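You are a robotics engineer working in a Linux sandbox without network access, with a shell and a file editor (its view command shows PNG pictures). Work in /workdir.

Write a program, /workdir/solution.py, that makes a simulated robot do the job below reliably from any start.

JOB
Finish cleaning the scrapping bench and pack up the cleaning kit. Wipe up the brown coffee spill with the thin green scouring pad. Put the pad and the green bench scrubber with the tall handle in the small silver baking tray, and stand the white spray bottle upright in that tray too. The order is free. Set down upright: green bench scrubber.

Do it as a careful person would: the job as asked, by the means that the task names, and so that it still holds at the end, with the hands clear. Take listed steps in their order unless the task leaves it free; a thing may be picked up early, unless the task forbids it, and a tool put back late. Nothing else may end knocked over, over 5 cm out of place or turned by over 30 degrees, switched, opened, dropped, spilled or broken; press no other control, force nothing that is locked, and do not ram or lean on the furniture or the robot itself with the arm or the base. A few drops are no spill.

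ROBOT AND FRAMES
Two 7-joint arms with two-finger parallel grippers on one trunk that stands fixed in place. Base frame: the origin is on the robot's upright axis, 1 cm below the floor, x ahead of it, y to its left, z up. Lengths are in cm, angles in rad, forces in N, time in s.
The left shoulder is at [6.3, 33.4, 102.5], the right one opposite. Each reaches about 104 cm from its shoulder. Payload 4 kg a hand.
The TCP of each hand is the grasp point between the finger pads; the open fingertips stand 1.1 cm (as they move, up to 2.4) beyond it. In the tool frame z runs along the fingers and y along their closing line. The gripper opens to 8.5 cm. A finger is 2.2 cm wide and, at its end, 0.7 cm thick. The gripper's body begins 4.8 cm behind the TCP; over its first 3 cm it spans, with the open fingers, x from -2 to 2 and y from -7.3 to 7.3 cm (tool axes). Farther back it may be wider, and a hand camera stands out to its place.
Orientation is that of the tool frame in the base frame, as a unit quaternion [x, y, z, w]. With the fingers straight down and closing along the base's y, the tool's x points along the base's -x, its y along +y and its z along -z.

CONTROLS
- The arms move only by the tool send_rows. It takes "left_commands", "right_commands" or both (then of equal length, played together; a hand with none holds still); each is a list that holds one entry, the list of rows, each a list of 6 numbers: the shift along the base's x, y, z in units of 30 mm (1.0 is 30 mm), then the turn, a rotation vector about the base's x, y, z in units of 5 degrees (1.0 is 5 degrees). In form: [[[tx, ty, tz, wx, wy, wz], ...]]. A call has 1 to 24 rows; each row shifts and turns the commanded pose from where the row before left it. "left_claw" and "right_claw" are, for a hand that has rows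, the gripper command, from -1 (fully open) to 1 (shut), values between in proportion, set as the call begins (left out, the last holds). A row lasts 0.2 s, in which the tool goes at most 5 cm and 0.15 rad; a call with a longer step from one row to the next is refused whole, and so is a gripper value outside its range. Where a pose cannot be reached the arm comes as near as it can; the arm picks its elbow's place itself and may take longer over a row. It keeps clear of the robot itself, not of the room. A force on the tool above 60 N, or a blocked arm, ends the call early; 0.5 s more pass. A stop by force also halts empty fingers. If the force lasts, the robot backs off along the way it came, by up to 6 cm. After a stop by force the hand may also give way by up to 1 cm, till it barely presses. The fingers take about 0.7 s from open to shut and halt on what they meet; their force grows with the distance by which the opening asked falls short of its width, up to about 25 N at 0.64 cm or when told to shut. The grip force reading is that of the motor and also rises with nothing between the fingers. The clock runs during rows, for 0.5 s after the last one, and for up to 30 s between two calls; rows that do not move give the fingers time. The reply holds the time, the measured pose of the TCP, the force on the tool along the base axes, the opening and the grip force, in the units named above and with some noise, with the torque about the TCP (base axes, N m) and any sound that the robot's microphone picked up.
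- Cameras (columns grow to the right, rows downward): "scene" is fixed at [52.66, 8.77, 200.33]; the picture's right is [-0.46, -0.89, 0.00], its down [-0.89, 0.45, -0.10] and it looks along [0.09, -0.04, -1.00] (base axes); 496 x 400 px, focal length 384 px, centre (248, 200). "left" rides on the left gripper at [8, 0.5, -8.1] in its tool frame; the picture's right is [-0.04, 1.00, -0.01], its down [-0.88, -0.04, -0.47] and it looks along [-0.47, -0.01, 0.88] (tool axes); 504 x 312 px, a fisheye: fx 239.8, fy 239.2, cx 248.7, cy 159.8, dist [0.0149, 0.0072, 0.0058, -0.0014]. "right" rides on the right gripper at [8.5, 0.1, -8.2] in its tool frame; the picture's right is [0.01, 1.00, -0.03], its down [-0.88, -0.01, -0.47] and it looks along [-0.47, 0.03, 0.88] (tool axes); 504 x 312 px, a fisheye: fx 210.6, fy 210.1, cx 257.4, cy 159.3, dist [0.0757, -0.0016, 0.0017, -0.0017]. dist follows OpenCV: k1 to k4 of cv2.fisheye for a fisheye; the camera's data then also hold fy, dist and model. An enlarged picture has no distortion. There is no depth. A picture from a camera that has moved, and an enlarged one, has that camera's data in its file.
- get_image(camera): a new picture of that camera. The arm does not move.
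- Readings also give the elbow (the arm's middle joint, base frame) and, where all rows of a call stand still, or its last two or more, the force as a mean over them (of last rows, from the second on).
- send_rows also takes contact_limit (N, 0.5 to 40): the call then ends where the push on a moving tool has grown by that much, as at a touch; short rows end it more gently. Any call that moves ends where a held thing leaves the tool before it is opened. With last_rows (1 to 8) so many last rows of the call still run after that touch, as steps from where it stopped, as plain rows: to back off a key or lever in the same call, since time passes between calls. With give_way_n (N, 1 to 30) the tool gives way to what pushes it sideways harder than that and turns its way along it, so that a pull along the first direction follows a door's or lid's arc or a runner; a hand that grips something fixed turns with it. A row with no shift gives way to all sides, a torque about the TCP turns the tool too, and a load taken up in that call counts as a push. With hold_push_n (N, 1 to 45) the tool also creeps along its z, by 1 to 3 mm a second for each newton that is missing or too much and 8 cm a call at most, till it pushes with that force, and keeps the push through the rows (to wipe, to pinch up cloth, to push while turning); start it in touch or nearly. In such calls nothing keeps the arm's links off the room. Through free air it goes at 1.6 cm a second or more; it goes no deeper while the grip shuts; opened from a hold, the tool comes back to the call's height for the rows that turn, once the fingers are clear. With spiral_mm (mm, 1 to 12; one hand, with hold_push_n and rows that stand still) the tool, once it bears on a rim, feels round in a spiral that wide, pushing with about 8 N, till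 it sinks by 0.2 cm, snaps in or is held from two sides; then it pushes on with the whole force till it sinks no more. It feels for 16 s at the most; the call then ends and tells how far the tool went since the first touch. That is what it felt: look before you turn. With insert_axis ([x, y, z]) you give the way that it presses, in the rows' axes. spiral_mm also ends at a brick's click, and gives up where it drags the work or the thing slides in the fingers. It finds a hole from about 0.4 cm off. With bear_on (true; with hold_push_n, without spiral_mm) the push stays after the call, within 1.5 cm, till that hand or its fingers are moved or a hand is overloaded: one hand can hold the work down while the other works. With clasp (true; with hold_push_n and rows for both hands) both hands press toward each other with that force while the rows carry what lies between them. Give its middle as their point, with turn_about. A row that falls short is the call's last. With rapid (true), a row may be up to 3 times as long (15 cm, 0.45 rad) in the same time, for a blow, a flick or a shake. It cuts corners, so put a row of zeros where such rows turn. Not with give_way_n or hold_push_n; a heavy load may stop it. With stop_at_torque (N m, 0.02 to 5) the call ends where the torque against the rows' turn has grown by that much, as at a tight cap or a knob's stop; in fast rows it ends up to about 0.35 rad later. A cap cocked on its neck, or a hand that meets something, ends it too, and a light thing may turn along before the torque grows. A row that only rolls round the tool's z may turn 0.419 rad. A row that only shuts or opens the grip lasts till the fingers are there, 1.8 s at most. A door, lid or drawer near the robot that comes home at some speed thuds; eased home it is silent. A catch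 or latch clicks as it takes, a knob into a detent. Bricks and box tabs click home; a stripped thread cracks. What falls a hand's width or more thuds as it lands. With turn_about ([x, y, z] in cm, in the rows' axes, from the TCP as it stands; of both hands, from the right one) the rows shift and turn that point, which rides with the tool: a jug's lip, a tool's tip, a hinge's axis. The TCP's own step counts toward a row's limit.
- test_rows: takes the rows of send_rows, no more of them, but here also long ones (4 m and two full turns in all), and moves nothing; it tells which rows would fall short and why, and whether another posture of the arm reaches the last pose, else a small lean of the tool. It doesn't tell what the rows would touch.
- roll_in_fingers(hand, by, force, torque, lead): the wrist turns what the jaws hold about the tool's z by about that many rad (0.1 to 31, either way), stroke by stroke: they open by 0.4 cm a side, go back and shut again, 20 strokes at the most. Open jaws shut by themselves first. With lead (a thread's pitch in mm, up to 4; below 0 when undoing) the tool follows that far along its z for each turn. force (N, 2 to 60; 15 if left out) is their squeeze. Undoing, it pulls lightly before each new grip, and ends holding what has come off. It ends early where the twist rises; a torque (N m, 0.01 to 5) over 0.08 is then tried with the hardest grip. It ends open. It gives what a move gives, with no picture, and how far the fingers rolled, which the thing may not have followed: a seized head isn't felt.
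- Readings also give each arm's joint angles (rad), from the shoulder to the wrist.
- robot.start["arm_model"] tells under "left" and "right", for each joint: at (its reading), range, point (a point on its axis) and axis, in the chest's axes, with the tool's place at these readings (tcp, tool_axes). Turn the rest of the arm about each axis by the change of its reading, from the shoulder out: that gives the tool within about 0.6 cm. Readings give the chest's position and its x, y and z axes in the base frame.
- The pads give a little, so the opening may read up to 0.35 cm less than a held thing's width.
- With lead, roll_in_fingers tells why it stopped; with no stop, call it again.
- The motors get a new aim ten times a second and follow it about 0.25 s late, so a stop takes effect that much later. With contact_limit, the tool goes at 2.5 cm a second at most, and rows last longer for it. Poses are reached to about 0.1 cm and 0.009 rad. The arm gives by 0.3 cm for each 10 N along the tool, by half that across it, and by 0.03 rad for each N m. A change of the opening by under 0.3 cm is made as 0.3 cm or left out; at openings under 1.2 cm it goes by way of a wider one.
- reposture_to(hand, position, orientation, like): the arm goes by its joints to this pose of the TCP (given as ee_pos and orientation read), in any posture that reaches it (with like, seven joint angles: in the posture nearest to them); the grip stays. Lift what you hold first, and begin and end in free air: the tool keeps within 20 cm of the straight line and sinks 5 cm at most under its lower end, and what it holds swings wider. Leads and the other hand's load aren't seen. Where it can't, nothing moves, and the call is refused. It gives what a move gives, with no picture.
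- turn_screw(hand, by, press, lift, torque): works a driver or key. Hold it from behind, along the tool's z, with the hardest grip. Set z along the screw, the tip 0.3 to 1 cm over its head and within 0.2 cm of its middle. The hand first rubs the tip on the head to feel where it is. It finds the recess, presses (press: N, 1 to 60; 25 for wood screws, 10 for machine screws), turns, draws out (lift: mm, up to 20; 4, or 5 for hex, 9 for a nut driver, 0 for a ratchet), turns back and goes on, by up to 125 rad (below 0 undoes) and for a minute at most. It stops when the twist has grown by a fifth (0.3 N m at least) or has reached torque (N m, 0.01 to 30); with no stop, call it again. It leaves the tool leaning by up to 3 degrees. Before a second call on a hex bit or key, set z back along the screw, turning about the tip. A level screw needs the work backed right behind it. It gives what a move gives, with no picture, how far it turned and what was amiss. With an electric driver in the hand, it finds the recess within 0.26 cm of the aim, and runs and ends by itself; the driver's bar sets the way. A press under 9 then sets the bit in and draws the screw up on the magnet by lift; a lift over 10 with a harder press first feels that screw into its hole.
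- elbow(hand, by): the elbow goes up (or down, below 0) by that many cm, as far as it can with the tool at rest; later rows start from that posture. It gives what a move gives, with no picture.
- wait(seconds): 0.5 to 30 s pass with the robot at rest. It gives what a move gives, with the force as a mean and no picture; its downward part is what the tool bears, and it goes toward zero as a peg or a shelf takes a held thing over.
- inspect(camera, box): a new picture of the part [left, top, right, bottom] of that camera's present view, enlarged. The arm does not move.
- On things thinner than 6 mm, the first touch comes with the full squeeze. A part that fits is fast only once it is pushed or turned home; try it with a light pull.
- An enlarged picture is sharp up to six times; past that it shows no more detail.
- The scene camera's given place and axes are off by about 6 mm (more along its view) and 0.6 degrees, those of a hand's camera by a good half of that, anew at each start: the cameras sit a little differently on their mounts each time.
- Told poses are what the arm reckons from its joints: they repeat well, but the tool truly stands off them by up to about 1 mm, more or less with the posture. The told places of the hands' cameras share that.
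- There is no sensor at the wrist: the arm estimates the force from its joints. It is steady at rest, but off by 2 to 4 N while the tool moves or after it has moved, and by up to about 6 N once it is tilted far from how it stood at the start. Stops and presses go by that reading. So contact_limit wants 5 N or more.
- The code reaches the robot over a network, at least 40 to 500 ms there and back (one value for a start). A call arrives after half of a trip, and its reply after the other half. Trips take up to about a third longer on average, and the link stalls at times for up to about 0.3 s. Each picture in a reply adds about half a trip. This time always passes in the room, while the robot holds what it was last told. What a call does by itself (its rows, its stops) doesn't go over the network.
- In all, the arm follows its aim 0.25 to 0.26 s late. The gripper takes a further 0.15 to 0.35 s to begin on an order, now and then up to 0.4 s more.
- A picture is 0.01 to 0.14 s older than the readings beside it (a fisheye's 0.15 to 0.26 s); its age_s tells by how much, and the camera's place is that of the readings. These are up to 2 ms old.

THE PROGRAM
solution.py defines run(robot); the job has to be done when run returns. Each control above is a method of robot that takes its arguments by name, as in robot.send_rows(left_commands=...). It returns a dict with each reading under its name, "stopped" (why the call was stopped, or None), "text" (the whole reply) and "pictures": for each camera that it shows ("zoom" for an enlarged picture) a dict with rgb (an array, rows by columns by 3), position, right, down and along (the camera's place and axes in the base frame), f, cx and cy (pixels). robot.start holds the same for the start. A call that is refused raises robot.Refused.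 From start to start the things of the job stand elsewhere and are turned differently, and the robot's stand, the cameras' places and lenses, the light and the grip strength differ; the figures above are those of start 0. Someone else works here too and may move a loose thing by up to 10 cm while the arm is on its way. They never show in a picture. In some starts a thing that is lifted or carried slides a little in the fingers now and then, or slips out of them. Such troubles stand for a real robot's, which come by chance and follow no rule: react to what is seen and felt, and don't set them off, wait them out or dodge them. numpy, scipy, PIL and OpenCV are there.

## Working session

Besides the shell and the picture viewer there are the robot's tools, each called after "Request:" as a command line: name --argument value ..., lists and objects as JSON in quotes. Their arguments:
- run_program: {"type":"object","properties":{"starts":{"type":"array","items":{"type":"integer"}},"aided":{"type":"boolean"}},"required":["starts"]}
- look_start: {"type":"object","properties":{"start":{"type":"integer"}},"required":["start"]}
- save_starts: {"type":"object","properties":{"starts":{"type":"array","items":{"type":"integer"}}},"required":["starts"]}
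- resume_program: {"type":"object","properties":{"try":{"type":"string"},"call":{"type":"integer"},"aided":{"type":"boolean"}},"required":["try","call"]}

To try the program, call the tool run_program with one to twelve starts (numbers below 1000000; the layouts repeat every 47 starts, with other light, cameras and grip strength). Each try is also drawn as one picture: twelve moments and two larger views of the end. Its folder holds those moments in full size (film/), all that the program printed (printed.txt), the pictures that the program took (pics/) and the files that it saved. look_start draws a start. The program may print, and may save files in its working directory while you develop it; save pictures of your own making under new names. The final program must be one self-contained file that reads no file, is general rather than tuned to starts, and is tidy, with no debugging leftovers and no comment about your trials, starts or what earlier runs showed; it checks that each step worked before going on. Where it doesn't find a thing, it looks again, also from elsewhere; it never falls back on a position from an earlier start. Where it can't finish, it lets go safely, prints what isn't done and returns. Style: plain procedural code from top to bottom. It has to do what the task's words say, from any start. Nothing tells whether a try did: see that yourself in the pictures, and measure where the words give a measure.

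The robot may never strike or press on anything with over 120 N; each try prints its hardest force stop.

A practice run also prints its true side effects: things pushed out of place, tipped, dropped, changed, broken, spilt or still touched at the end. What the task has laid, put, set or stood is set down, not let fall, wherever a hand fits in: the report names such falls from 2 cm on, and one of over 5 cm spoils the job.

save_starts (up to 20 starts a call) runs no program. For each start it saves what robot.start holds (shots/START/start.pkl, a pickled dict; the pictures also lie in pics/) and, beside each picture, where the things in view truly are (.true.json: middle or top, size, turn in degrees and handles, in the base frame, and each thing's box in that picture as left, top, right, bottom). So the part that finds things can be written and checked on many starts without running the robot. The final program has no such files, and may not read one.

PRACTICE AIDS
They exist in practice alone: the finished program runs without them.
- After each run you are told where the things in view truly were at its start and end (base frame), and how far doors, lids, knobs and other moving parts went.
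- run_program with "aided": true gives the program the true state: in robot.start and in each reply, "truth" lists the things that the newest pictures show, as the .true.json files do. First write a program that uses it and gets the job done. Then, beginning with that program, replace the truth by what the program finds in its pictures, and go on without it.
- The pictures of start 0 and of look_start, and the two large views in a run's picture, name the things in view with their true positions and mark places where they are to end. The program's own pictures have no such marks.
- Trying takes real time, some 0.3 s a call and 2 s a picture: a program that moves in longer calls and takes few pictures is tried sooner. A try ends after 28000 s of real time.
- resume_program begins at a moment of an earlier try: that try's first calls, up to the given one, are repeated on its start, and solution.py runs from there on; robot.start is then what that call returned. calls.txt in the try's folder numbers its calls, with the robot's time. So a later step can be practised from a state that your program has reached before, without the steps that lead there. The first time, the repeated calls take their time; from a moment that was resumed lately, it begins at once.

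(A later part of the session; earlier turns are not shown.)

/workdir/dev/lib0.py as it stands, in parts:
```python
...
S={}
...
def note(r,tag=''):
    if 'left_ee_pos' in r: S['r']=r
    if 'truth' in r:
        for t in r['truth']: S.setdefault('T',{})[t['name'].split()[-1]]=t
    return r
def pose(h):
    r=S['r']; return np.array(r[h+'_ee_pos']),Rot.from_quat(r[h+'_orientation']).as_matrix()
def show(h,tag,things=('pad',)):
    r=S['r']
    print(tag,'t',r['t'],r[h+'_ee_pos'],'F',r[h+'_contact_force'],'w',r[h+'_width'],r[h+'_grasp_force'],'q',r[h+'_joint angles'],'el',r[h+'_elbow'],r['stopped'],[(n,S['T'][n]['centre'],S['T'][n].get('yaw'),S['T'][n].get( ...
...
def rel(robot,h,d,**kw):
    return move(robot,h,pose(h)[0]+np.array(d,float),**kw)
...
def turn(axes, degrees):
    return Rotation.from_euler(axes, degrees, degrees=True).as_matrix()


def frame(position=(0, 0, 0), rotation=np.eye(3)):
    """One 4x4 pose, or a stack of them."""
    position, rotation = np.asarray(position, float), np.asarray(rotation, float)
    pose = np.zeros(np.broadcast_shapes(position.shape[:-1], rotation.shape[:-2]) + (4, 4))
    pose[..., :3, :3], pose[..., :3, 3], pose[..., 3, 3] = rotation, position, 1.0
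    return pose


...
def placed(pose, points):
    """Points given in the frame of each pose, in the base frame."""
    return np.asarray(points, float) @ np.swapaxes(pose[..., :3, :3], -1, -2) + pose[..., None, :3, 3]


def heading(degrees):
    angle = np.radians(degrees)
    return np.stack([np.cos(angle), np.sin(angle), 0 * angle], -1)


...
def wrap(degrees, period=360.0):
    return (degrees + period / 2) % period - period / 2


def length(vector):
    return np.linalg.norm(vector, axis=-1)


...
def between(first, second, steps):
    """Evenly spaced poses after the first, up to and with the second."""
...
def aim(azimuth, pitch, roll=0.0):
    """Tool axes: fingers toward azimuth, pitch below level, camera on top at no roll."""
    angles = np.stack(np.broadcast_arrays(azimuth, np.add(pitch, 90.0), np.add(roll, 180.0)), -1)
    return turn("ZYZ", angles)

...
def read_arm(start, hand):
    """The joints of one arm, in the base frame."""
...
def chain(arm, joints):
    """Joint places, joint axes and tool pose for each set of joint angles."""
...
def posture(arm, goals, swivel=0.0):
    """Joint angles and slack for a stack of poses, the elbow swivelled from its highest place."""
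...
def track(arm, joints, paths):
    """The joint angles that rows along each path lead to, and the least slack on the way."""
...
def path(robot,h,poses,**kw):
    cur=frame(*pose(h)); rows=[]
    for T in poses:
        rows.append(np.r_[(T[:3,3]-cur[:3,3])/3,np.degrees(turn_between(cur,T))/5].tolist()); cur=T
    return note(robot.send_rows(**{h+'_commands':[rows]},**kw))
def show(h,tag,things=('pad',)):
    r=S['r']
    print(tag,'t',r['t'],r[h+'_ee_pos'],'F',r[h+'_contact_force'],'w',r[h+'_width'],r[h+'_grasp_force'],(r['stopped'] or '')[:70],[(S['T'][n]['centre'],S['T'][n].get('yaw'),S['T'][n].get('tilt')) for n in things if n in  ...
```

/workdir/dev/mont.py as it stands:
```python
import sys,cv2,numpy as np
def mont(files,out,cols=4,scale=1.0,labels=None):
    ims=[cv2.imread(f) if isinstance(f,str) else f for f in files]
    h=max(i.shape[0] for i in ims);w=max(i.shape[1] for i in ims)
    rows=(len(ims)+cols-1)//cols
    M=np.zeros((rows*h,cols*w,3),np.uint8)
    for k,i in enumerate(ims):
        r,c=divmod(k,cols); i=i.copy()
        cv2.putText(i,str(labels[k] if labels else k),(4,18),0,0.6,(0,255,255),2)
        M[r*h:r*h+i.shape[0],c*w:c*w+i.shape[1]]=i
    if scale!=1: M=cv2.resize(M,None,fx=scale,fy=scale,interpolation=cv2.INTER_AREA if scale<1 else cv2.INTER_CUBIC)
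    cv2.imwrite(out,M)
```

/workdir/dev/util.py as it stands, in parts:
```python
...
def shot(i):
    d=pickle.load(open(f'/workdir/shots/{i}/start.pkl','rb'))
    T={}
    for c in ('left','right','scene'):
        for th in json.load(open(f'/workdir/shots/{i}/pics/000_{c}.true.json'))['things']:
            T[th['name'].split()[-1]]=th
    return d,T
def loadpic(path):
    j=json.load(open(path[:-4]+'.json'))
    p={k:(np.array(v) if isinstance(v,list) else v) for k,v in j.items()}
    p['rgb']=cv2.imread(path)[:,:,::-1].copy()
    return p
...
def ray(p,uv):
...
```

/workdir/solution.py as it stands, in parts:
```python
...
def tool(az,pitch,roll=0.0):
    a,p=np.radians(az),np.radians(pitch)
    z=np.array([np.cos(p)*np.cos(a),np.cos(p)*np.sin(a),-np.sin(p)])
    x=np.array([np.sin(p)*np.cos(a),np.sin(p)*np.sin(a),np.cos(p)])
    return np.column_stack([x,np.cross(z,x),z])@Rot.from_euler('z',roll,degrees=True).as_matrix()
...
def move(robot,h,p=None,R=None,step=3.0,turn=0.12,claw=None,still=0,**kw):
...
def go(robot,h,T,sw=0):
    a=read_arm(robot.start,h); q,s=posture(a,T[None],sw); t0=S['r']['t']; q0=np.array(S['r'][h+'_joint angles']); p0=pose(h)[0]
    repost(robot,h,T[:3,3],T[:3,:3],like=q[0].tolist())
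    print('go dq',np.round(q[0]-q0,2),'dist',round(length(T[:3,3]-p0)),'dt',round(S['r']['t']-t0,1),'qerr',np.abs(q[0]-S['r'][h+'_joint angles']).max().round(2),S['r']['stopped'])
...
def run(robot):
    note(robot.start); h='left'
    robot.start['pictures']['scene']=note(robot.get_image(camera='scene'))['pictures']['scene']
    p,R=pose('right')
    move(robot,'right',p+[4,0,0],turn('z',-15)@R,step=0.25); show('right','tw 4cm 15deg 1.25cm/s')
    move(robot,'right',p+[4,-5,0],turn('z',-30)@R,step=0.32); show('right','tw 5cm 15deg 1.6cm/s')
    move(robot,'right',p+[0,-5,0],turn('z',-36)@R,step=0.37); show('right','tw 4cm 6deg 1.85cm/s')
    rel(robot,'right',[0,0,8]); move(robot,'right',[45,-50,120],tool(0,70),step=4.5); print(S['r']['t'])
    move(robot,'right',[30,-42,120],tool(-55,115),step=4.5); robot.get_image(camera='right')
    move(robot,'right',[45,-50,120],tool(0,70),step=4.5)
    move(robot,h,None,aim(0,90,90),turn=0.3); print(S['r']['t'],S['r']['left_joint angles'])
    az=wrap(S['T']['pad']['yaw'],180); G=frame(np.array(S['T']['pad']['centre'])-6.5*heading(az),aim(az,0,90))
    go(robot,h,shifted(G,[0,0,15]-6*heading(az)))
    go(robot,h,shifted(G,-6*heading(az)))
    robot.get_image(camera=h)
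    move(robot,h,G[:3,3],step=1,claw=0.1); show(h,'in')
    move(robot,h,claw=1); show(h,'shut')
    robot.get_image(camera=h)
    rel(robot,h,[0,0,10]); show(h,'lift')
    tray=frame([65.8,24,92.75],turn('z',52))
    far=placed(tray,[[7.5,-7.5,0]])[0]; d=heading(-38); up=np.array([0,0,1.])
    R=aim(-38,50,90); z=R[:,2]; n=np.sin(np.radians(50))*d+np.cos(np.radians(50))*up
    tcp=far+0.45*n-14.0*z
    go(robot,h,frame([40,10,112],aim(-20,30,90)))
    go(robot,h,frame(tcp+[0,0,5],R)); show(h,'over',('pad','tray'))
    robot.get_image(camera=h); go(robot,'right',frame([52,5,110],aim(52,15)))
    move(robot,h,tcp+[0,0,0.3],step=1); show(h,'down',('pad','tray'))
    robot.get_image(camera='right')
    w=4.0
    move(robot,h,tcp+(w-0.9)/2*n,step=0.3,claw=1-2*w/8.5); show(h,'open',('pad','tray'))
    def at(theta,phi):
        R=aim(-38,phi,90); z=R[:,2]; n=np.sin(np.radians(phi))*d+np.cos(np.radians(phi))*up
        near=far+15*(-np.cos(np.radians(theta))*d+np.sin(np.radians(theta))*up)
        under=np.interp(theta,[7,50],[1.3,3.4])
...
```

Request:
resume_program --try "007_start4" --call 38 --aided true

```text
start 4: the program crashed; ended at 146 s after 18 calls; force stops 0; side effects: scouring pad is still touched; picture: runs/010_start4/film.png
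truly, at the start (base frame, cm): scouring pad middle [81.5, -12.7, 93.1], turned 112.0 degrees; baking tray middle [65.8, 24.0, 93.6], turned 52.0 degrees; bench scrubber middle [95.6, 23.7, 102.8], turned -118.0 degrees; sanitiser bottle middle [91.4, -30.4, 106.1], turned -92.0 degrees
truly, at the end (base frame, cm): scouring pad middle [45.8, -18.2, 103.1], turned 147.0 degrees; baking tray middle [65.8, 24.0, 93.6], turned 52.0 degrees; bench scrubber middle [95.6, 23.7, 102.8], turned -118.0 degrees; sanitiser bottle middle [91.4, -30.4, 106.1], turned -92.0 degrees
tw 4cm 15deg 1.25cm/s t 103.4 [49.69, -14.02, 94.58] F [-0.2, -0.3, 3.4] w 8.56 0.4  [([49.3, -14.0, 93.0], 164.0, 0)]
tw 5cm 15deg 1.6cm/s t 107.4 [49.78, -18.93, 94.6] F [2.6, 0.6, 3.4] w 8.53 0.4  [([49.6, -18.0, 93.0], 153.0, 0)]
tw 4cm 6deg 1.85cm/s t 110.5 [45.73, -19.03, 94.58] F [4.3, -2.5, 2.3] w 8.53 0.7  [([46.0, -18.1, 93.0], 147.0, 0)]
115.0
127.1 [0.442, -0.035, -0.031, 1.424, 0.002, 1.751, 1.094]
go dq [ 1.    0.56  0.03  0.98 -0.88 -3.19  0.64] dist 33 dt 10.1 qerr 0.03 None
go dq [-0.02  0.53 -0.03 -0.03 -0.01 -0.33 -0.37] dist 15 dt 2.3 qerr 0.05 None
in t 142.0 [40.51, -14.65, 93.17] F [-4.0, 1.5, 1.1] w 3.81 0.0  [([45.9, -18.2, 93.1], 147.0, 0)]
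shut t 143.6 [40.48, -14.65, 93.15] F [-3.8, 1.4, 1.0] w 0.47 23.7  [([45.8, -18.1, 93.1], 147.0, 0)]
lift t 145.5 [40.4, -14.63, 103.14] F [-3.7, 1.3, 0.0] w 0.47 24.2  [([45.8, -18.1, 103.1], 147.0, 0)]
Traceback (most recent call last):
  File "solution.py", line 253, in run
    go(robot,h,frame([40,10,112],aim(-20,30,90)))
    ~~^^^^^^^^^^^^^^^^^^^^^^^^^^^^^^^^^^^^^^^^^^^
  File "solution.py", line 220, in go
    repost(robot,h,T[:3,3],T[:3,:3],like=q[0].tolist())
    ~~~~~~^^^^^^^^^^^^^^^^^^^^^^^^^^^^^^^^^^^^^^^^^^^^^
  File "solution.py", line 34, in repost
    return note(robot.reposture_to(hand=h,position=list(map(float,p)),orientation=list(map(float,Rot.from_matrix(R).as_quat())),**kw))
                ~~~~~~~~~~~~~~~~~~^^^^^^^^^^^^^^^^^^^^^^^^^^^^^^^^^^^^^^^^^^^^^^^^^^^^^^^^^^^^^^^^^^^^^^^^^^^^^^^^^^^^^^^^^^^^^^^^^^^
Refused: it found no way there; nothing moved
```

```bash
cd /workdir; D=$(ls -d runs/* | tail -1); head -9 $D/printed.txt | cut -c1-450; cd dev; python3 -c "
from util import *
f=sorted(glob.glob('../$D/pics/*.png'))[1:]
mont(f,'m0.png',cols=4,scale=0.9,labels=[os.path.basename(x)[:-4] for x in f])"
```

```text
tw 4cm 15deg 1.25cm/s t 103.4 [49.69, -14.02, 94.58] F [-0.2, -0.3, 3.4] w 8.56 0.4  [([49.3, -14.0, 93.0], 164.0, 0)]
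tw 5cm 15deg 1.6cm/s t 107.4 [49.78, -18.93, 94.6] F [2.6, 0.6, 3.4] w 8.53 0.4  [([49.6, -18.0, 93.0], 153.0, 0)]
tw 4cm 6deg 1.85cm/s t 110.5 [45.73, -19.03, 94.58] F [4.3, -2.5, 2.3] w 8.53 0.7  [([46.0, -18.1, 93.0], 147.0, 0)]
115.0
127.1 [0.442, -0.035, -0.031, 1.424, 0.002, 1.751, 1.094]
go dq [ 1.    0.56  0.03  0.98 -0.88 -3.19  0.64] dist 33 dt 10.1 qerr 0.03 None
go dq [-0.02  0.53 -0.03 -0.03 -0.01 -0.33 -0.37] dist 15 dt 2.3 qerr 0.05 None
in t 142.0 [40.51, -14.65, 93.17] F [-4.0, 1.5, 1.1] w 3.81 0.0  [([45.9, -18.2, 93.1], 147.0, 0)]
shut t 143.6 [40.48, -14.65, 93.15] F [-3.8, 1.4, 1.0] w 0.47 23.7  [([45.8, -18.1, 93.1], 147.0, 0)]
```

View /workdir/dev/m0.png

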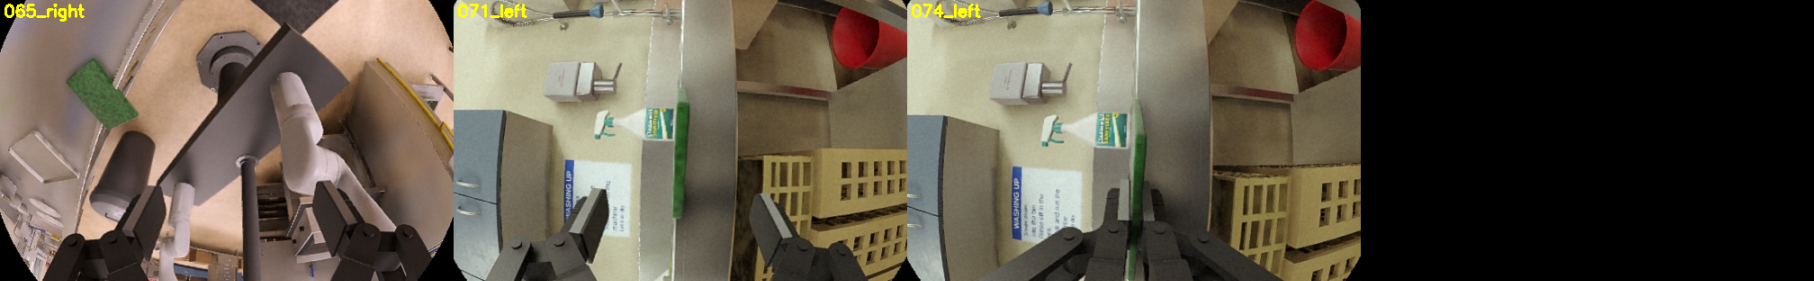

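```bash
cd /workdir/dev; python3 -c "
from lib0 import *
from util import *
np.set_printoptions(precision=2,suppress=True,linewidth=200)
p=loadpic('../runs/010_start4/pics/065_right.png')
def at(p,uv,z): r=ray(p,uv); return p['position']+r*(z-p['position'][2])/r[2]
for n,uv in (('mast',(274,180)),('corner',(322,28)),('corner2',(388,88)),('arm',(318,92))): print(n,at(p,uv,74))
for i,uv in ((0,(352,391)),(19,(46,341)),(12,(492,251))): print(at(shot(i)[0]['pictures']['scene'],uv,74))
for z in (100,110,120): print(at(p,(274,311),z),at(p,(289,311),z))
d,T=shot(4);a=read_arm(d,'left')
q0=posture(a,frame([40.4,-14.6,103.1],aim(-33,0,90))[None])[0][0]
for G in (frame([40,10,112],aim(-20,30,90)),frame([69,30,110],aim(-38,50,90))):
  q,s=posture(a,G[None])
  print(q0,q,s)
  for u in np.linspace(0,1,6):
    p,_,t=chain(a,q0+u*(q[0]-q0)); print(p[3],p[5],t[:3,3])
  print(track(a,q0,between(chain(a,q0)[2],G,10))[0][-1])
"; tail -4 ../runs/010_start4/calls.txt
```

```text
mast [-4.82  0.33 74.  ]
corner [ 17.67 -46.51  74.  ]
corner2 [ -6.77 -46.66  74.  ]
arm [  7.41 -33.73  74.  ]
[-5.25  1.66 74.  ]
[-6.24  0.35 74.  ]
[-3.54 -2.26 74.  ]
[-99.24 121.01 100.  ] [-112.35  116.73  100.  ]
[-43.14  50.23 110.  ] [-50.84  47.72 110.  ]
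[ 12.96 -20.55 120.  ] [ 10.67 -21.3  120.  ]
[ 1.3   0.72  0.    2.29 -0.73 -1.47  1.66] [[ 1.01 -0.26  0.01  2.35  1.4   0.56 -0.16]] [0.18]
[ 13.88   6.53 134.23] [ 14.45   2.27 103.09] [ 40.4 -14.6 103.1]
[ 13.23  13.36 138.99] [ 15.88   3.86 109.14] [ 32.99 -21.17 102.92]
[ 11.53  20.74 142.36] [ 16.74   6.55 114.79] [ 25.34 -20.41 102.25]
[  8.8   28.3  144.21] [ 16.9   10.16 119.84] [ 23.77 -13.16 100.69]
[  5.14  35.67 144.48] [ 16.26  14.45 124.12] [ 30.28  -2.38 102.25]
[  0.72  42.5  143.14] [ 14.82  19.17 127.48] [ 40.  10. 112.]
[ 1.11 -0.26  0.08  2.36 -1.73 -0.6   2.96]
[ 1.3   0.72  0.    2.29 -0.73 -1.47  1.66] [[-0.19  0.43  0.    1.36  2.5  -0.95 -0.44]] [0.35]
[ 13.88   6.53 134.23] [ 14.45   2.27 103.09] [ 40.4 -14.6 103.1]
[ 20.33  11.59 135.75] [ 26.08   1.5  106.54] [ 44.57 -22.75 111.8 ]
[ 24.52  18.01 137.17] [ 38.07   5.76 111.58] [ 47.55 -22.91 118.37]
[ 26.27  24.93 138.47] [ 47.97  15.   118.  ] [ 52.22 -15.65 117.5 ]
[ 25.67  31.48 139.65] [ 53.52  27.94 125.5 ] [ 61.01   1.19 111.86]
[ 23.14  36.93 140.71] [ 53.33  42.24 133.71] [ 69.  30. 110.]
[-0.09  0.43  0.17  1.37  2.41 -0.99 -0.38]
52 142.0 s send_rows
53 143.6 s send_rows
54 143.8 s get_image
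55 145.5 s send_rows
```

```bash
cd /workdir; python3 - <<'E'
s=open('solution.py').read()
s=s.replace("""    move(robot,'right',[30,-42,120],tool(-55,115),step=4.5); robot.get_image(camera='right')
    move(robot,'right',[45,-50,120],tool(0,70),step=4.5)
""","")
s=s.replace("    go(robot,h,frame([40,10,112],aim(-20,30,90)))\n    go(robot,h,frame(tcp+[0,0,5],R));","    move(robot,h,tcp+[0,0,5],R);")
s=s.replace("go(robot,'right',frame([52,5,110],aim(52,15)))","move(robot,'right',[52,5,110],aim(52,15),step=4.5)")
open('solution.py','w').write(s)
E
```

```text
(no output)
```

Request:
resume_program --try "007_start4" --call 38 --aided true

```text
start 4: the program ran to its end; ended at 159 s after 28 calls; force stops 0; side effects: none; picture: runs/011_start4/film.png
truly, at the start (base frame, cm): scouring pad middle [81.5, -12.7, 93.1], turned 112.0 degrees; baking tray middle [65.8, 24.0, 93.6], turned 52.0 degrees; bench scrubber middle [95.6, 23.7, 102.8], turned -118.0 degrees; sanitiser bottle middle [91.4, -30.4, 106.1], turned -92.0 degrees
truly, at the end (base frame, cm): scouring pad middle [70.5, 29.8, 93.5], turned 142.0 degrees; baking tray middle [65.8, 24.0, 93.6], turned 52.0 degrees; bench scrubber middle [95.6, 23.7, 102.8], turned -118.0 degrees; sanitiser bottle middle [91.4, -30.4, 106.1], turned -92.0 degrees
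tw 4cm 15deg 1.25cm/s t 103.4 [49.65, -14.04, 94.58] F [1.5, -1.1, 2.9] w 8.53 0.3  [([49.4, -14.0, 93.0], 164.0, 0)]
tw 5cm 15deg 1.6cm/s t 107.4 [49.72, -18.98, 94.61] F [2.1, -0.2, 3.3] w 8.53 0.4  [([49.5, -18.1, 93.0], 151.0, 0)]
tw 4cm 6deg 1.85cm/s t 110.3 [45.84, -19.02, 94.58] F [3.3, -2.1, 2.9] w 8.53 0.7  [([46.2, -18.1, 93.0], 146.0, 0)]
114.8
117.2 [0.442, -0.035, -0.031, 1.426, 0.002, 1.752, 1.093]
go dq [ 0.98  0.56  0.03  1.   -0.84 -3.19  0.62] dist 33 dt 10.1 qerr 0.03 None
go dq [-0.03  0.54 -0.03 -0.03 -0.01 -0.35 -0.37] dist 15 dt 2.4 qerr 0.05 None
in t 132.2 [40.63, -14.49, 93.18] F [-3.7, 1.3, 2.3] w 3.81 0.0  [([46.0, -18.1, 93.1], 146.0, 0)]
shut t 133.8 [40.61, -14.46, 93.07] F [-4.3, 3.0, 1.0] w 0.47 23.6  [([46.0, -18.1, 93.0], 146.0, 0)]
lift t 135.8 [40.58, -14.47, 103.13] F [-3.5, 1.4, 2.3] w 0.47 24.1  [([46.0, -18.1, 103.1], 146.0, 0)]
over t 140.8 [69.58, 30.72, 108.62] F [-0.8, 1.6, 0.8] w 0.47 23.4  [([72.9, 28.1, 103.6], 141.0, 50), ([65.8, 24.0, 93.6], 52.0, 0)]
down t 148.1 [69.51, 30.75, 104.03] F [-1.5, 2.0, 1.7] w 0.47 23.8  [([72.8, 28.1, 99.0], 141.0, 50), ([65.8, 24.0, 93.6], 52.0, 0)]
open t 150.2 [70.5, 29.84, 104.87] F [-1.8, 1.8, 1.8] w 4.0 0.0  [([72.7, 28.1, 99.0], 142.0, 50), ([65.8, 24.0, 93.6], 52.0, 0)]
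half t 152.2 [67.09, 32.43, 100.96] F [-1.7, 1.5, 1.9] w 4.0 0.1  [([71.1, 29.3, 96.8], 142.0, 27), ([65.8, 24.0, 93.6], 52.0, 0)]
low t 154.7 [65.67, 33.72, 96.31] F [-2.7, 1.2, 2.3] w 4.0 0.0  [([70.5, 29.8, 94.2], 142.0, 5), ([65.8, 24.0, 93.6], 52.0, 0)]
back t 156.8 [64.45, 34.61, 96.41] F [-1.2, 2.3, 2.2] w 4.0 0.1  [([70.5, 29.8, 93.5], 142.0, 0), ([65.8, 24.0, 93.6], 52.0, 0)]
up t 158.5 [64.44, 34.58, 104.39] F [-1.6, 0.9, 3.3] w 4.0 0.0  [([70.5, 29.8, 93.5], 142.0, 0), ([65.8, 24.0, 93.6], 52.0, 0)]
```

```bash
cd /workdir; D=$(ls -d runs/* | tail -1); cd dev; python3 -c "
from util import *
f=sorted(glob.glob('../$D/pics/*.png'))[3:]
mont(f,'m0.png',cols=3,labels=[os.path.basename(x)[:-4] for x in f])"
```

```text
(no output)
```

View /workdir/dev/m0.png

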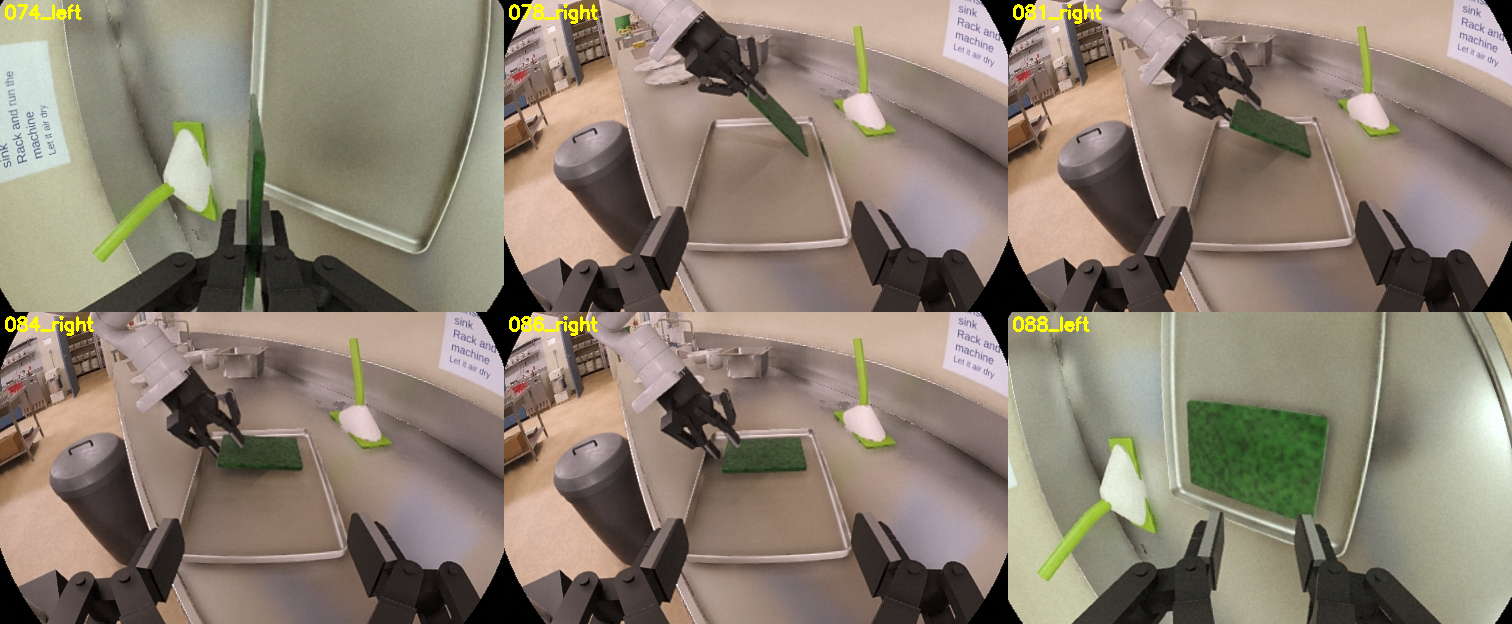

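```bash
cd /workdir/dev; python3 -c "
from util import *
from scipy.spatial.transform import Rotation as Rot
np.set_printoptions(precision=2,suppress=True,linewidth=200)
A=[]
for i in range(30):
    d,T=shot(i)
    for h in ('left','right'):
        p=d['pictures'][h];R=Rot.from_quat(d[h+'_orientation']).as_matrix()
        A.append(np.r_[(p['position']-d[h+'_ee_pos'])@R,p['along']@R,p['f'],p['rgb'].shape[:2],p.get('model')=='fisheye',d[h+'_joint angles'],R[:,0]])
    assert 'dist' not in d['pictures']['scene'] and d['pictures']['scene']['rgb'].shape==(400,496,3)
A=np.array(A);print(A.min(0));print(A.max(0)); print(A[:,16].reshape(-1,2).T)
"; cat lib0.py - > ../solution.py <<'E'
def run(robot):
    note(robot.start); h='right'; Z=92.6
    row=[0,0,0,0,0,-4.0]
    note(robot.send_rows(left_commands=[[row]*8],right_commands=[[row]*8])); print(S['r']['left_joint angles'],S['r']['right_joint angles'],S['r']['t'])
    go(robot,h,frame([70,-30.4,Z+18],aim(0,0)))
    B=('bottle',)
    for az,pitch,z,az2,to in ((0,0,18.0,-45,[76,-42]),(0,0,17.5,-45,None),(0,0,17.3,-40,None),(50,8,17.3,5,None)):
        b=S['T']['bottle']; c=np.array(b['centre'])+0.3*heading(b['yaw']); c[2]=Z+z
        print('beta',wrap(b['yaw']-az),'pitch',pitch,'z',z)
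        R=aim(az,pitch); c=c-0.5*R[:,2]
        move(robot,h,c-11*R[:,2],R,step=4.5,turn=0.14)
        move(robot,h,c,step=2); show(h,' in',B)
        move(robot,h,claw=1); show(h,' shut',B)
        robot.get_image(camera=h)
        rel(robot,h,[0,0,3],step=1); show(h,' up',B)
        p=pose(h)[0]
        if to: p[:2]=to
        move(robot,h,p,aim(az2,pitch)); show(h,' moved',B)
        rel(robot,h,[0,0,-3],step=0.6); show(h,' down',B)
        move(robot,h,claw=-1); show(h,' open',B)
        rel(robot,h,-11*aim(az2,pitch)[:,2]); note(robot.get_image(camera=h)); show(h,' back',B)
    move(robot,h,[55,-50,120],aim(0,30),step=4.5)
    h='left';B=('scrubber',)
    note(robot.get_image(camera='scene')); b=S['T']['scrubber']; F=frame(b['centre'][:2]+[Z],turn('z',b['yaw']))
    c=placed(F,[[-5.55,0,16.5]])[0]; ax=F[:3,:3]@[-0.39,0,0.92]
    z=aim(-5,30)[:,2]; y=np.cross(z,ax); y/=length(y); R=np.column_stack([np.cross(y,z),y,z])
    go(robot,h,frame(c-11*z,R)); robot.get_image(camera=h)
    move(robot,h,c-0.3*z,step=2); show(h,' in',B)
    move(robot,h,claw=1); show(h,' shut',B); robot.get_image(camera=h)
    rel(robot,h,[-1,0,4],step=1); show(h,' up',B)
    G=frame([65.8,24,Z+0.4+3.6],turn('z',-128))@np.linalg.inv(F)@frame(c-0.3*z,R)
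    move(robot,h,G[:3,3],G[:3,:3]); show(h,' moved',B); robot.get_image(camera=h)
    rel(robot,h,[0,0,-4.5],step=0.3,contact_limit=5); show(h,' down',B)
    move(robot,h,claw=-1); show(h,' open',B)
    rel(robot,h,-11*G[:3,2]); show(h,' back',B)
E
```

```text
[  7.32  -0.63  -8.6   -0.51  -0.07   0.86 209.   312.   504.     1.    -1.02  -0.24  -1.51   0.71  -0.24   1.71  -2.77  -1.    -0.    -0.  ]
[  8.59   0.61  -7.71  -0.35   0.06   0.94 258.7  312.   504.     1.     1.74   0.53   1.84   1.48   0.32   1.99   2.98  -1.     0.     0.  ]
[[ 2.63  2.9   2.72  2.24  2.67  2.55  2.51  2.56  2.59  2.6   2.58  2.55  2.45  2.55  2.65  2.25  2.24  2.6   2.69  2.6   2.98  2.61  2.62  2.24  2.82  2.72  2.96  2.65  2.56  2.59]
 [ 2.58 -2.44  2.45 -2.77  2.59 -2.28 -2.42 -2.35  2.56  2.49 -2.34  2.58  2.51 -2.39  2.58 -1.84 -2.56 -2.38  2.44  2.6  -2.49  2.57 -2.4  -2.71  2.5   2.44  2.47 -2.44  2.48  2.57]]
```

Request:
run_program --starts '[4]' --aided true

```text
start 4: the program ran to its end; ended at 119 s after 55 calls; force stops 0; side effects: scouring pad was laid on the spill, not wiped over it; picture: runs/012_start4/film.png
truly, at the start (base frame, cm): scouring pad middle [81.5, -12.7, 93.1], turned 112.0 degrees; baking tray middle [65.8, 24.0, 93.6], turned 52.0 degrees; bench scrubber middle [95.6, 23.7, 102.8], turned -118.0 degrees; sanitiser bottle middle [91.4, -30.4, 106.1], turned -92.0 degrees
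truly, at the end (base frame, cm): scouring pad middle [81.5, -12.7, 93.1], turned 112.0 degrees; baking tray middle [65.8, 24.0, 93.6], turned 52.0 degrees; bench scrubber middle [66.0, 24.1, 103.2], turned -129.0 degrees; sanitiser bottle middle [76.6, -44.2, 106.1], turned 86.0 degrees; sanitiser bottle trigger middle [76.4, -47.8, 115.2], turned to -0.0 degrees (shut 0.0, open 20.0)
truly, parts that move: sanitiser bottle trigger turns from 0 (shut) to 20 (open) degrees: -0 at the start, -0 to -0 on the way, -0 at the end; rinse tap lever turns from 0 (shut) to 60 (open) degrees: -0 at the start, -0 to -0 on the way, -0 at the end
110.01] F [1.0, -0.3, 2.4] w 8.53 0.0  [([76.6, -43.3, 106.1], 171.0, 0)]
beta 171.0 pitch 0 z 17.3
 in t 55.9 [75.85, -43.26, 109.83] F [-0.2, -0.2, 3.2] w 8.53 0.1  [([76.6, -43.3, 106.1], 171.0, 0)]
 shut t 57.6 [75.8, -43.25, 109.86] F [0.0, 0.7, 3.2] w 3.6 26.9  [([76.6, -43.3, 106.1], 171.0, 0)]
 up t 60.1 [75.8, -43.19, 112.86] F [0.9, 0.8, -4.8] w 3.6 26.7  [([76.6, -43.2, 109.1], 171.0, 1)]
 moved t 62.3 [75.81, -43.21, 112.8] F [1.2, -0.8, -5.9] w 3.6 26.4  [([76.4, -43.8, 109.0], 131.0, 1)]
 down t 64.0 [75.85, -43.24, 109.99] F [0.6, -1.2, -4.1] w 3.6 27.3  [([76.5, -43.8, 106.2], 131.0, 1)]
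 open t 66.3 [75.77, -43.31, 109.84] F [1.2, 0.4, 1.0] w 8.53 0.1  [([76.6, -43.7, 106.1], 131.0, 0)]
 back t 67.9 [67.32, -36.21, 109.81] F [1.9, 0.1, 1.3] w 8.53 0.0  [([76.6, -43.7, 106.1], 131.0, 0)]
beta 81.0 pitch 8 z 17.3
 in t 75.8 [76.21, -43.85, 109.96] F [2.4, -0.4, 2.8] w 8.53 0.1  [([76.6, -43.7, 106.1], 131.0, 0)]
 shut t 78.0 [76.17, -43.93, 109.94] F [2.9, -0.7, 3.4] w 4.56 26.0  [([76.6, -43.7, 106.1], 131.0, 0)]
 up t 79.7 [76.15, -43.95, 112.38] F [2.0, -1.4, 1.8] w 3.19 21.4 stopped in row 3 (right hand): the held thing left the tool; the comma [([76.6, -43.7, 106.1], 131.0, 0)]
 moved t 82.6 [76.14, -44.0, 112.39] F [0.1, -3.4, 2.3] w 3.19 26.7  [([76.6, -44.2, 106.1], 86.0, 0)]
 down t 84.3 [76.19, -43.98, 112.35] F [-2.6, -3.9, 29.9] w 3.19 27.1  [([76.6, -44.2, 106.1], 86.0, 0)]
 open t 86.8 [76.15, -43.87, 109.34] F [1.4, -0.6, 2.8] w 8.53 0.1  [([76.6, -44.2, 106.1], 86.0, 0)]
 back t 88.4 [65.3, -44.86, 110.91] F [1.0, -1.9, 1.5] w 8.53 0.1  [([76.6, -44.2, 106.1], 86.0, 0)]
go dq [-2.54  1.33 -0.96 -0.33 -0.77 -1.72 -3.27] dist 58 dt 10.7 qerr 0.05 None
 in t 104.2 [97.92, 28.61, 109.35] F [-2.7, 1.2, 2.7] w 8.53 0.1  [([95.6, 23.7, 102.8], -118.0, 0)]
 shut t 106.0 [97.92, 28.59, 109.38] F [-2.9, 0.4, 2.0] w 2.2 27.2  [([95.6, 23.8, 102.8], -118.0, 0)]
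 up t 108.1 [96.89, 28.64, 113.35] F [-1.9, 1.7, 0.7] w 2.17 27.1  [([94.6, 23.9, 106.7], -118.0, 1)]
 moved t 111.2 [68.96, 28.38, 113.23] F [-2.0, 0.2, 1.1] w 2.17 26.6  [([65.9, 24.1, 106.6], -128.0, 1)]
 down t 115.2 [69.05, 28.42, 109.8] F [-3.1, 1.6, -0.1] w 2.17 26.7 stopped in row 14 (left hand): the force on the tool changed by as muc [([66.0, 24.1, 103.3], -128.0, 0)]
 open t 117.1 [69.01, 28.37, 109.81] F [-2.1, 1.0, 2.0] w 8.49 0.0  [([66.0, 24.1, 103.2], -129.0, 0)]
 back t 118.7 [59.75, 30.87, 115.22] F [-1.9, 1.3, 2.9] w 8.49 0.0  [([66.0, 24.1, 103.2], -129.0, 0)]
```

```bash
cd /workdir; D=$(ls -d runs/* | tail -1); head -24 $D/printed.txt | cut -c1-250; cd dev; python3 -c "
from util import *
f=sorted(glob.glob('../$D/pics/*t.png'))[2:]
mont(f,'m0.png',cols=4,scale=0.9,labels=[os.path.basename(x)[:-4] for x in f])"
```

```text
[2.553, -0.691, 0.946, 1.45, 0.621, 2.049, 3.061] [0.609, 0.058, 0.058, 1.33, -0.002, 1.751, 1.196] 4.8
go dq [-0.53  0.45 -0.05  0.89 -0.08 -2.9  -1.16] dist 40 dt 9.4 qerr 0.01 None
beta -92.0 pitch 0 z 18.0
 in t 17.5 [90.93, -30.7, 110.65] F [1.0, -0.1, 0.6] w 8.53 0.0  [([91.4, -30.4, 106.1], -92.0, 0)]
 shut t 19.3 [90.9, -30.63, 110.67] F [0.0, 0.3, 2.2] w 3.72 26.9  [([91.4, -30.4, 106.1], -92.0, 0)]
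 up t 21.7 [90.89, -30.69, 113.6] F [1.1, 0.0, -7.1] w 3.07 26.8  [([91.5, -30.4, 108.4], -95.0, 0)]
 moved t 24.7 [75.99, -42.16, 113.66] F [0.0, 0.2, -7.4] w 3.07 26.9  [([76.6, -42.5, 108.4], -140.0, 1)]
 down t 26.4 [76.0, -42.23, 111.38] F [2.1, -0.9, 5.1] w 3.07 27.2  [([76.6, -42.5, 106.2], -140.0, 1)]
 open t 29.8 [76.11, -42.1, 111.29] F [0.6, -0.2, -0.3] w 8.53 0.0  [([76.7, -42.6, 106.1], -140.0, 0)]
 back t 31.3 [68.19, -34.25, 110.63] F [1.7, -1.2, 2.3] w 8.53 0.0  [([76.7, -42.6, 106.1], -140.0, 0)]
beta -140.0 pitch 0 z 17.5
 in t 36.4 [76.03, -42.87, 109.96] F [0.8, 1.3, 0.9] w 8.53 0.0  [([76.7, -42.6, 106.1], -140.0, 0)]
 shut t 38.6 [76.07, -42.82, 110.07] F [2.5, 3.1, 0.8] w 4.03 26.8  [([76.8, -42.7, 106.2], -140.0, 0)]
 up t 40.3 [75.99, -42.86, 113.0] F [0.7, -0.1, -5.8] w 3.6 26.6  [([76.7, -42.7, 108.5], -142.0, 0)]
 moved t 43.7 [76.03, -42.88, 112.99] F [0.1, 0.2, -7.1] w 3.44 26.6  [([76.6, -43.3, 108.3], 171.0, 0)]
 down t 45.4 [75.98, -42.86, 110.86] F [-1.1, 1.6, 4.8] w 3.44 26.7  [([76.6, -43.3, 106.1], 171.0, 0)]
 open t 48.4 [75.96, -42.86, 110.87] F [0.6, 0.1, 1.7] w 8.53 0.0  [([76.6, -43.3, 106.1], 171.0, 0)]
 back t 50.8 [68.33, -35.16, 110.01] F [1.0, -0.3, 2.4] w 8.53 0.0  [([76.6, -43.3, 106.1], 171.0, 0)]
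beta 171.0 pitch 0 z 17.3
 in t 55.9 [75.85, -43.26, 109.83] F [-0.2, -0.2, 3.2] w 8.53 0.1  [([76.6, -43.3, 106.1], 171.0, 0)]
 shut t 57.6 [75.8, -43.25, 109.86] F [0.0, 0.7, 3.2] w 3.6 26.9  [([76.6, -43.3, 106.1], 171.0, 0)]
 up t 60.1 [75.8, -43.19, 112.86] F [0.9, 0.8, -4.8] w 3.6 26.7  [([76.6, -43.2, 109.1], 171.0, 1)]
 moved t 62.3 [75.81, -43.21, 112.8] F [1.2, -0.8, -5.9] w 3.6 26.4  [([76.4, -43.8, 109.0], 131.0, 1)]
 down t 64.0 [75.85, -43.24, 109.99] F [0.6, -1.2, -4.1] w 3.6 27.3  [([76.5, -43.8, 106.2], 131.0, 1)]
```

View /workdir/dev/m0.png

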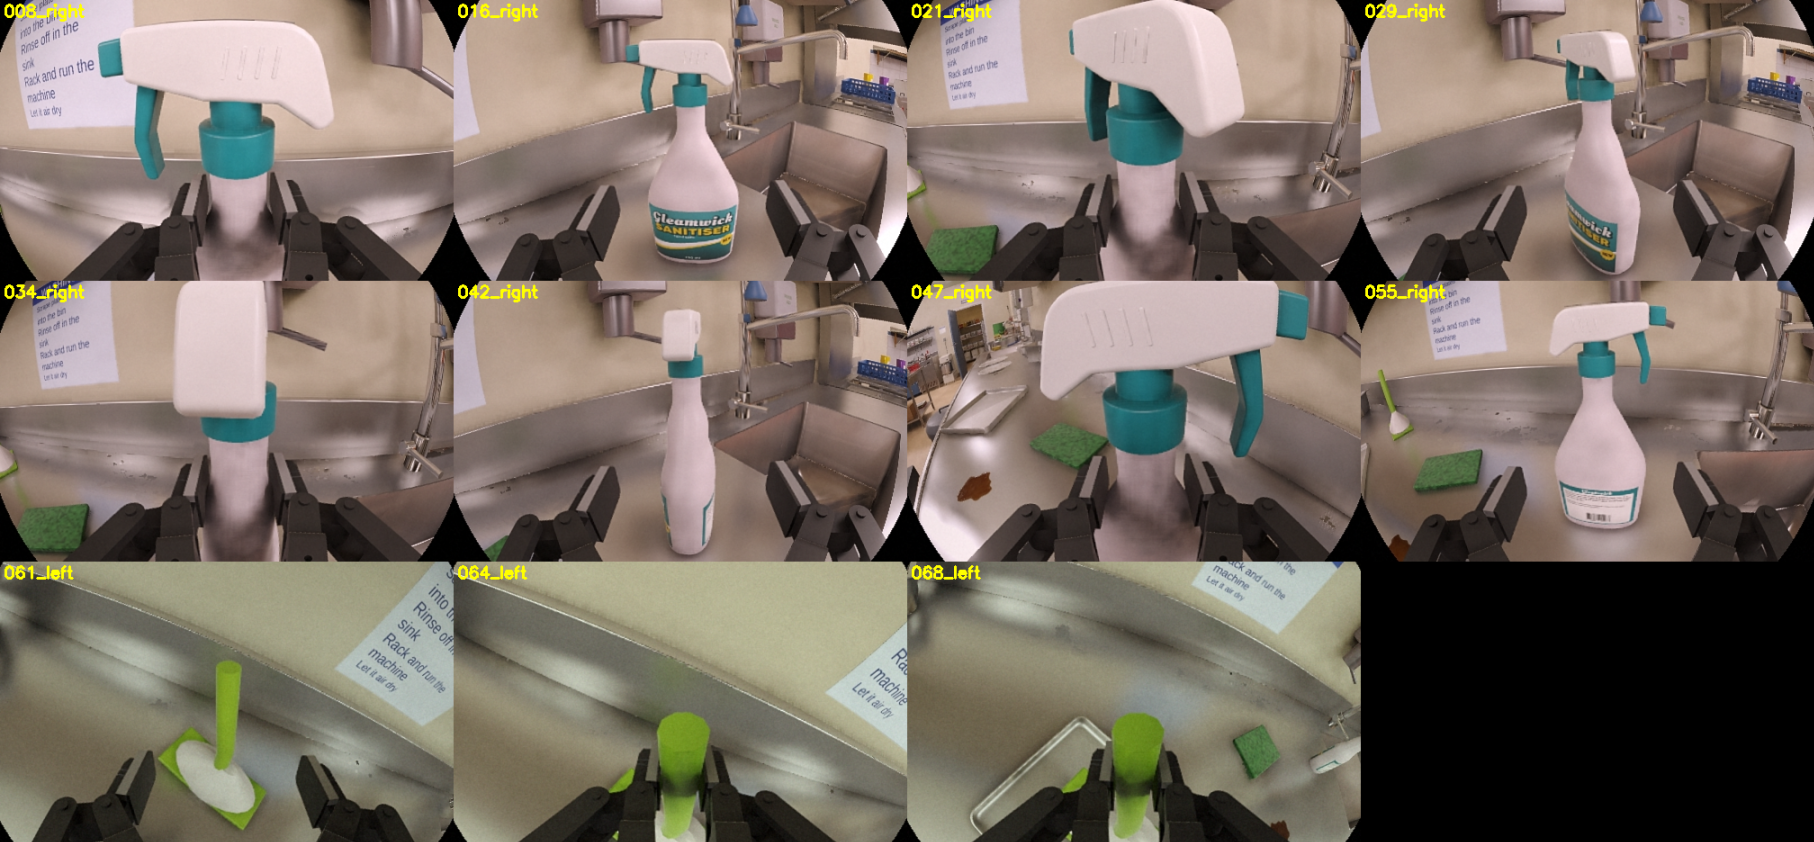

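```bash
cd /workdir/dev; cat > grasptab.py <<'E'
from lib0 import *
def box(P,c,h,a=0):
    d=(P-np.array(c))@turn('x',-a); q=np.abs(d)-h
    return length(np.maximum(q,0))+np.minimum(q.max(-1),0)
def grip(P,w):
    P=P.copy();P[...,1]=np.abs(P[...,1])
    a=np.arcsin((w/2-0.47)/5.7);pz=-7.3+5.7*np.cos(a);tip=pz+4.05
    k=np.array([0,5.9+0.5*w/8.5,-6.2-2*w/8.5]);f=np.array([0,w/2+2.6,pz-0.5]);d=f-k
    return np.min([box(P,[0,w/2+0.68,tip-1.9],[1.1,.68,1.9]),box(P,[0,(1.27+w/2+.8)/2,(pz-7.3)/2],[1.95,.6,3.4],np.degrees(a)),
      box(P,[0,w/2+1.7,pz],[1.35,1.5,.9]),box(P,(k+f)/2,[1.35,.7,length(d)/2+.6],np.degrees(np.arctan2(d[1],d[2]))),
      box(P,[0,0,-6.5],[2,4,1.7]),box(P,[0,0,-11],[3.7,4,3]),box(P,[8.3,0,-9.4],[1.8,1.5,1.8])],0)
trig=np.array([[np.interp(z,[20.1,22,24.5],[-4.1,-4.3,-3.6])+dx,dy,z] for z in np.arange(20.1,24.6,.4) for dx in(-.35,.35) for dy in (-.6,0,.6)])
head=np.array([[x,y,z] for x in np.arange(-5.85,4,.5) for y in (-1.3,0,1.3) for z in (np.interp(x,[-5.85,-4.5,-1,2,3.5],[25.2,24.8,23.8,23.7,22.6]),np.interp(x,[2.5,3.9],[27,23.3]))])
P=np.vstack([trig,head])
B=np.arange(0,181,15);print('beta          ',' '.join('%5d'%b for b in B))
for s in (0.5,1.0):
 for z in (18.4,19.2):
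  for pitch in (-16,-8,0,10,20):
    row=[]
    for b in B:
        R=aim(-b,pitch);c=np.array([0,0,z])-s*R[:,2]
        m=min(grip((P-c)@R,w).min() for w in np.linspace(2.9,8.5,12))
        m=min(m,min(grip((P-c+k*heading(-b))@R,8.5).min() for k in np.arange(0,10,.5)))
        row.append(m)
    print(s,z,'%4d'%pitch,' ',' '.join('%5.1f'%b for b in row))
E
python3 grasptab.py
```

```text
beta               0    15    30    45    60    75    90   105   120   135   150   165   180
0.5 18.4  -16     1.1   0.6   0.5   0.3   0.3   0.5   0.4   0.3   0.2   0.8   1.4   1.9   2.4
0.5 18.4   -8     0.8   0.2   0.1   0.0   0.1   0.5   0.5   0.4   0.4   0.7   1.3   1.8   2.3
0.5 18.4    0     0.6  -0.2  -0.2  -0.2  -0.2   0.4   0.6   0.6   0.6   0.7   1.2   1.7   2.2
0.5 18.4   10     0.3  -0.5  -0.6  -0.6  -0.6   0.0   0.5   0.6   0.8   1.0   1.3   1.6   1.6
0.5 18.4   20    -0.2  -0.6  -0.6  -0.6  -0.6  -0.3   0.1   0.6   1.0   0.8   0.7   0.7   0.7
0.5 19.2  -16     0.7  -0.1  -0.3  -0.4  -0.3  -0.2  -0.4  -0.3  -0.0   0.6   1.2   1.7   2.2
0.5 19.2   -8     0.7  -0.4  -0.6  -0.6  -0.6  -0.2  -0.3  -0.3  -0.1   0.5   1.2   1.7   1.9
0.5 19.2    0     0.6  -0.4  -0.6  -0.6  -0.6  -0.4  -0.2  -0.2  -0.2   0.4   1.1   1.5   1.5
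0.5 19.2   10     0.3  -0.5  -0.6  -0.8  -0.9  -0.5  -0.3  -0.1   0.0   0.3   0.8   0.8   0.8
0.5 19.2   20    -0.1  -0.6  -0.6  -0.8  -0.9  -0.7  -0.5  -0.1   0.2   0.0   0.2   0.2  -0.0
1.0 18.4  -16     1.2   0.6   0.5   0.4   0.5   0.6   0.4   0.4   0.6   1.3   1.9   2.4   2.8
1.0 18.4   -8     0.8   0.2   0.1   0.1   0.1   0.6   0.5   0.5   0.6   1.1   1.8   2.3   2.7
1.0 18.4    0     0.7  -0.2  -0.2  -0.2  -0.2   0.4   0.6   0.6   0.6   1.1   1.7   2.2   2.3
1.0 18.4   10     0.6  -0.4  -0.6  -0.6  -0.5   0.0   0.5   0.6   0.8   1.1   1.6   1.6   1.6
1.0 18.4   20     0.2  -0.5  -0.6  -0.7  -0.7  -0.3   0.3   0.6   1.0   0.8   0.9   0.9   0.7
1.0 19.2  -16     0.8   0.0  -0.3  -0.2   0.1  -0.1  -0.2  -0.3   0.4   1.1   1.7   2.2   2.4
1.0 19.2   -8     0.8  -0.3  -0.5  -0.6  -0.1  -0.2  -0.3  -0.3   0.3   1.0   1.7   1.9   1.9
1.0 19.2    0     0.7  -0.4  -0.6  -0.6  -0.4  -0.2  -0.2  -0.2   0.2   0.9   1.5   1.5   1.5
1.0 19.2   10     0.6  -0.4  -0.6  -0.9  -0.9  -0.5  -0.3  -0.1   0.0   0.7   0.8   0.8   0.8
1.0 19.2   20     0.4  -0.5  -0.6  -0.9  -0.9  -0.7  -0.5  -0.1   0.2   0.0   0.2   0.2   0.0
```

```bash
cd /workdir/dev; cat >> util.py <<'E'
def truepose(T,n):
    from scipy.spatial.transform import Rotation as Rot
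    t=T[n];F=np.eye(4);F[:3,:3]=Rot.from_euler('z',t['yaw'],degrees=True).as_matrix()
    F[:3,3]=t['centre'][:2]+[t['foot_top_z'][0]+(0.13 if n=='scrubber' else 0)]
    if n=='bottle': F[:3,3]+=0.3*F[:3,0]
    return F
E
python3 -c "
from util import *
np.set_printoptions(precision=0,suppress=True,linewidth=220)
out=[]
for i in range(30):
    d,T=shot(i);row=[]
    for c in ('scene','left','right'):
        p=d['pictures'][c];hsv=cv2.cvtColor(cv2.GaussianBlur(p['rgb'],(0,0),0.7),cv2.COLOR_RGB2HSV).astype(float)*[2,100/255,1]
        tt={t['name'].split()[-1]:t for t in json.load(open(f'../shots/{i}/pics/000_{c}.true.json'))['things']}
        for n,(h0,h1,s0) in dict(pad=(90,160,25),scrubber=(58,105,40),bottle=(150,215,30),tray=(0,361,0)).items():
            if n not in tt: continue
            l,t,r,b=tt[n]['box'];x=hsv[t:b,l:r].reshape(-1,3);x=x[(x[:,0]>=h0)&(x[:,0]<h1)&(x[:,1]>=s0)]
            if len(x)>40: out.append((n,c,i,np.percentile(x,[10,50,90],axis=0).T.ravel()))
for n in ('pad','scrubber','bottle','tray'):
  for cs in (('scene',),('left','right')):
    A=np.array([o[3] for o in out if o[0]==n and o[1] in cs]);print(n,cs,len(A),'min',A.min(0),'med',np.median(A,0),'max',A.max(0))
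print('cabinet',[cv2.cvtColor(shot(i)[0]['pictures']['scene']['rgb'],cv2.COLOR_RGB2HSV)[v,u]*[2,100/255,1] for i,u,v in ((0,50,50),(3,50,50),(8,30,30),(9,350,80),(10,420,100),(18,100,50))])
print('spill',[cv2.cvtColor(shot(i)[0]['pictures']['scene']['rgb'],cv2.COLOR_RGB2HSV)[v,u]*[2,100/255,1] for i,u,v in ((0,313,180),(3,320,220),(10,246,322),(11,308,176),(12,272,172),(13,315,258),(17,326,273),(20,345,200),(22,317,277))])
print('thin',cv2.cvtColor(loadpic('../runs/004_start4/pics/019_zoom.png')['rgb'],cv2.COLOR_RGB2HSV)[220,260]*[2,100/255,1],cv2.cvtColor(loadpic('../runs/004_start4/pics/030_right.png')['rgb'],cv2.COLOR_RGB2HSV)[232,180]*[2,100/255,1])
"
```

```text
Traceback (most recent call last):
  File "<string>", line 12, in <module>
    l,t,r,b=tt[n]['box'];x=hsv[t:b,l:r].reshape(-1,3);x=x[(x[:,0]>=h0)&(x[:,0]<h1)&(x[:,1]>=s0)]
            ~~~~~^^^^^^^
KeyError: 'box'
```

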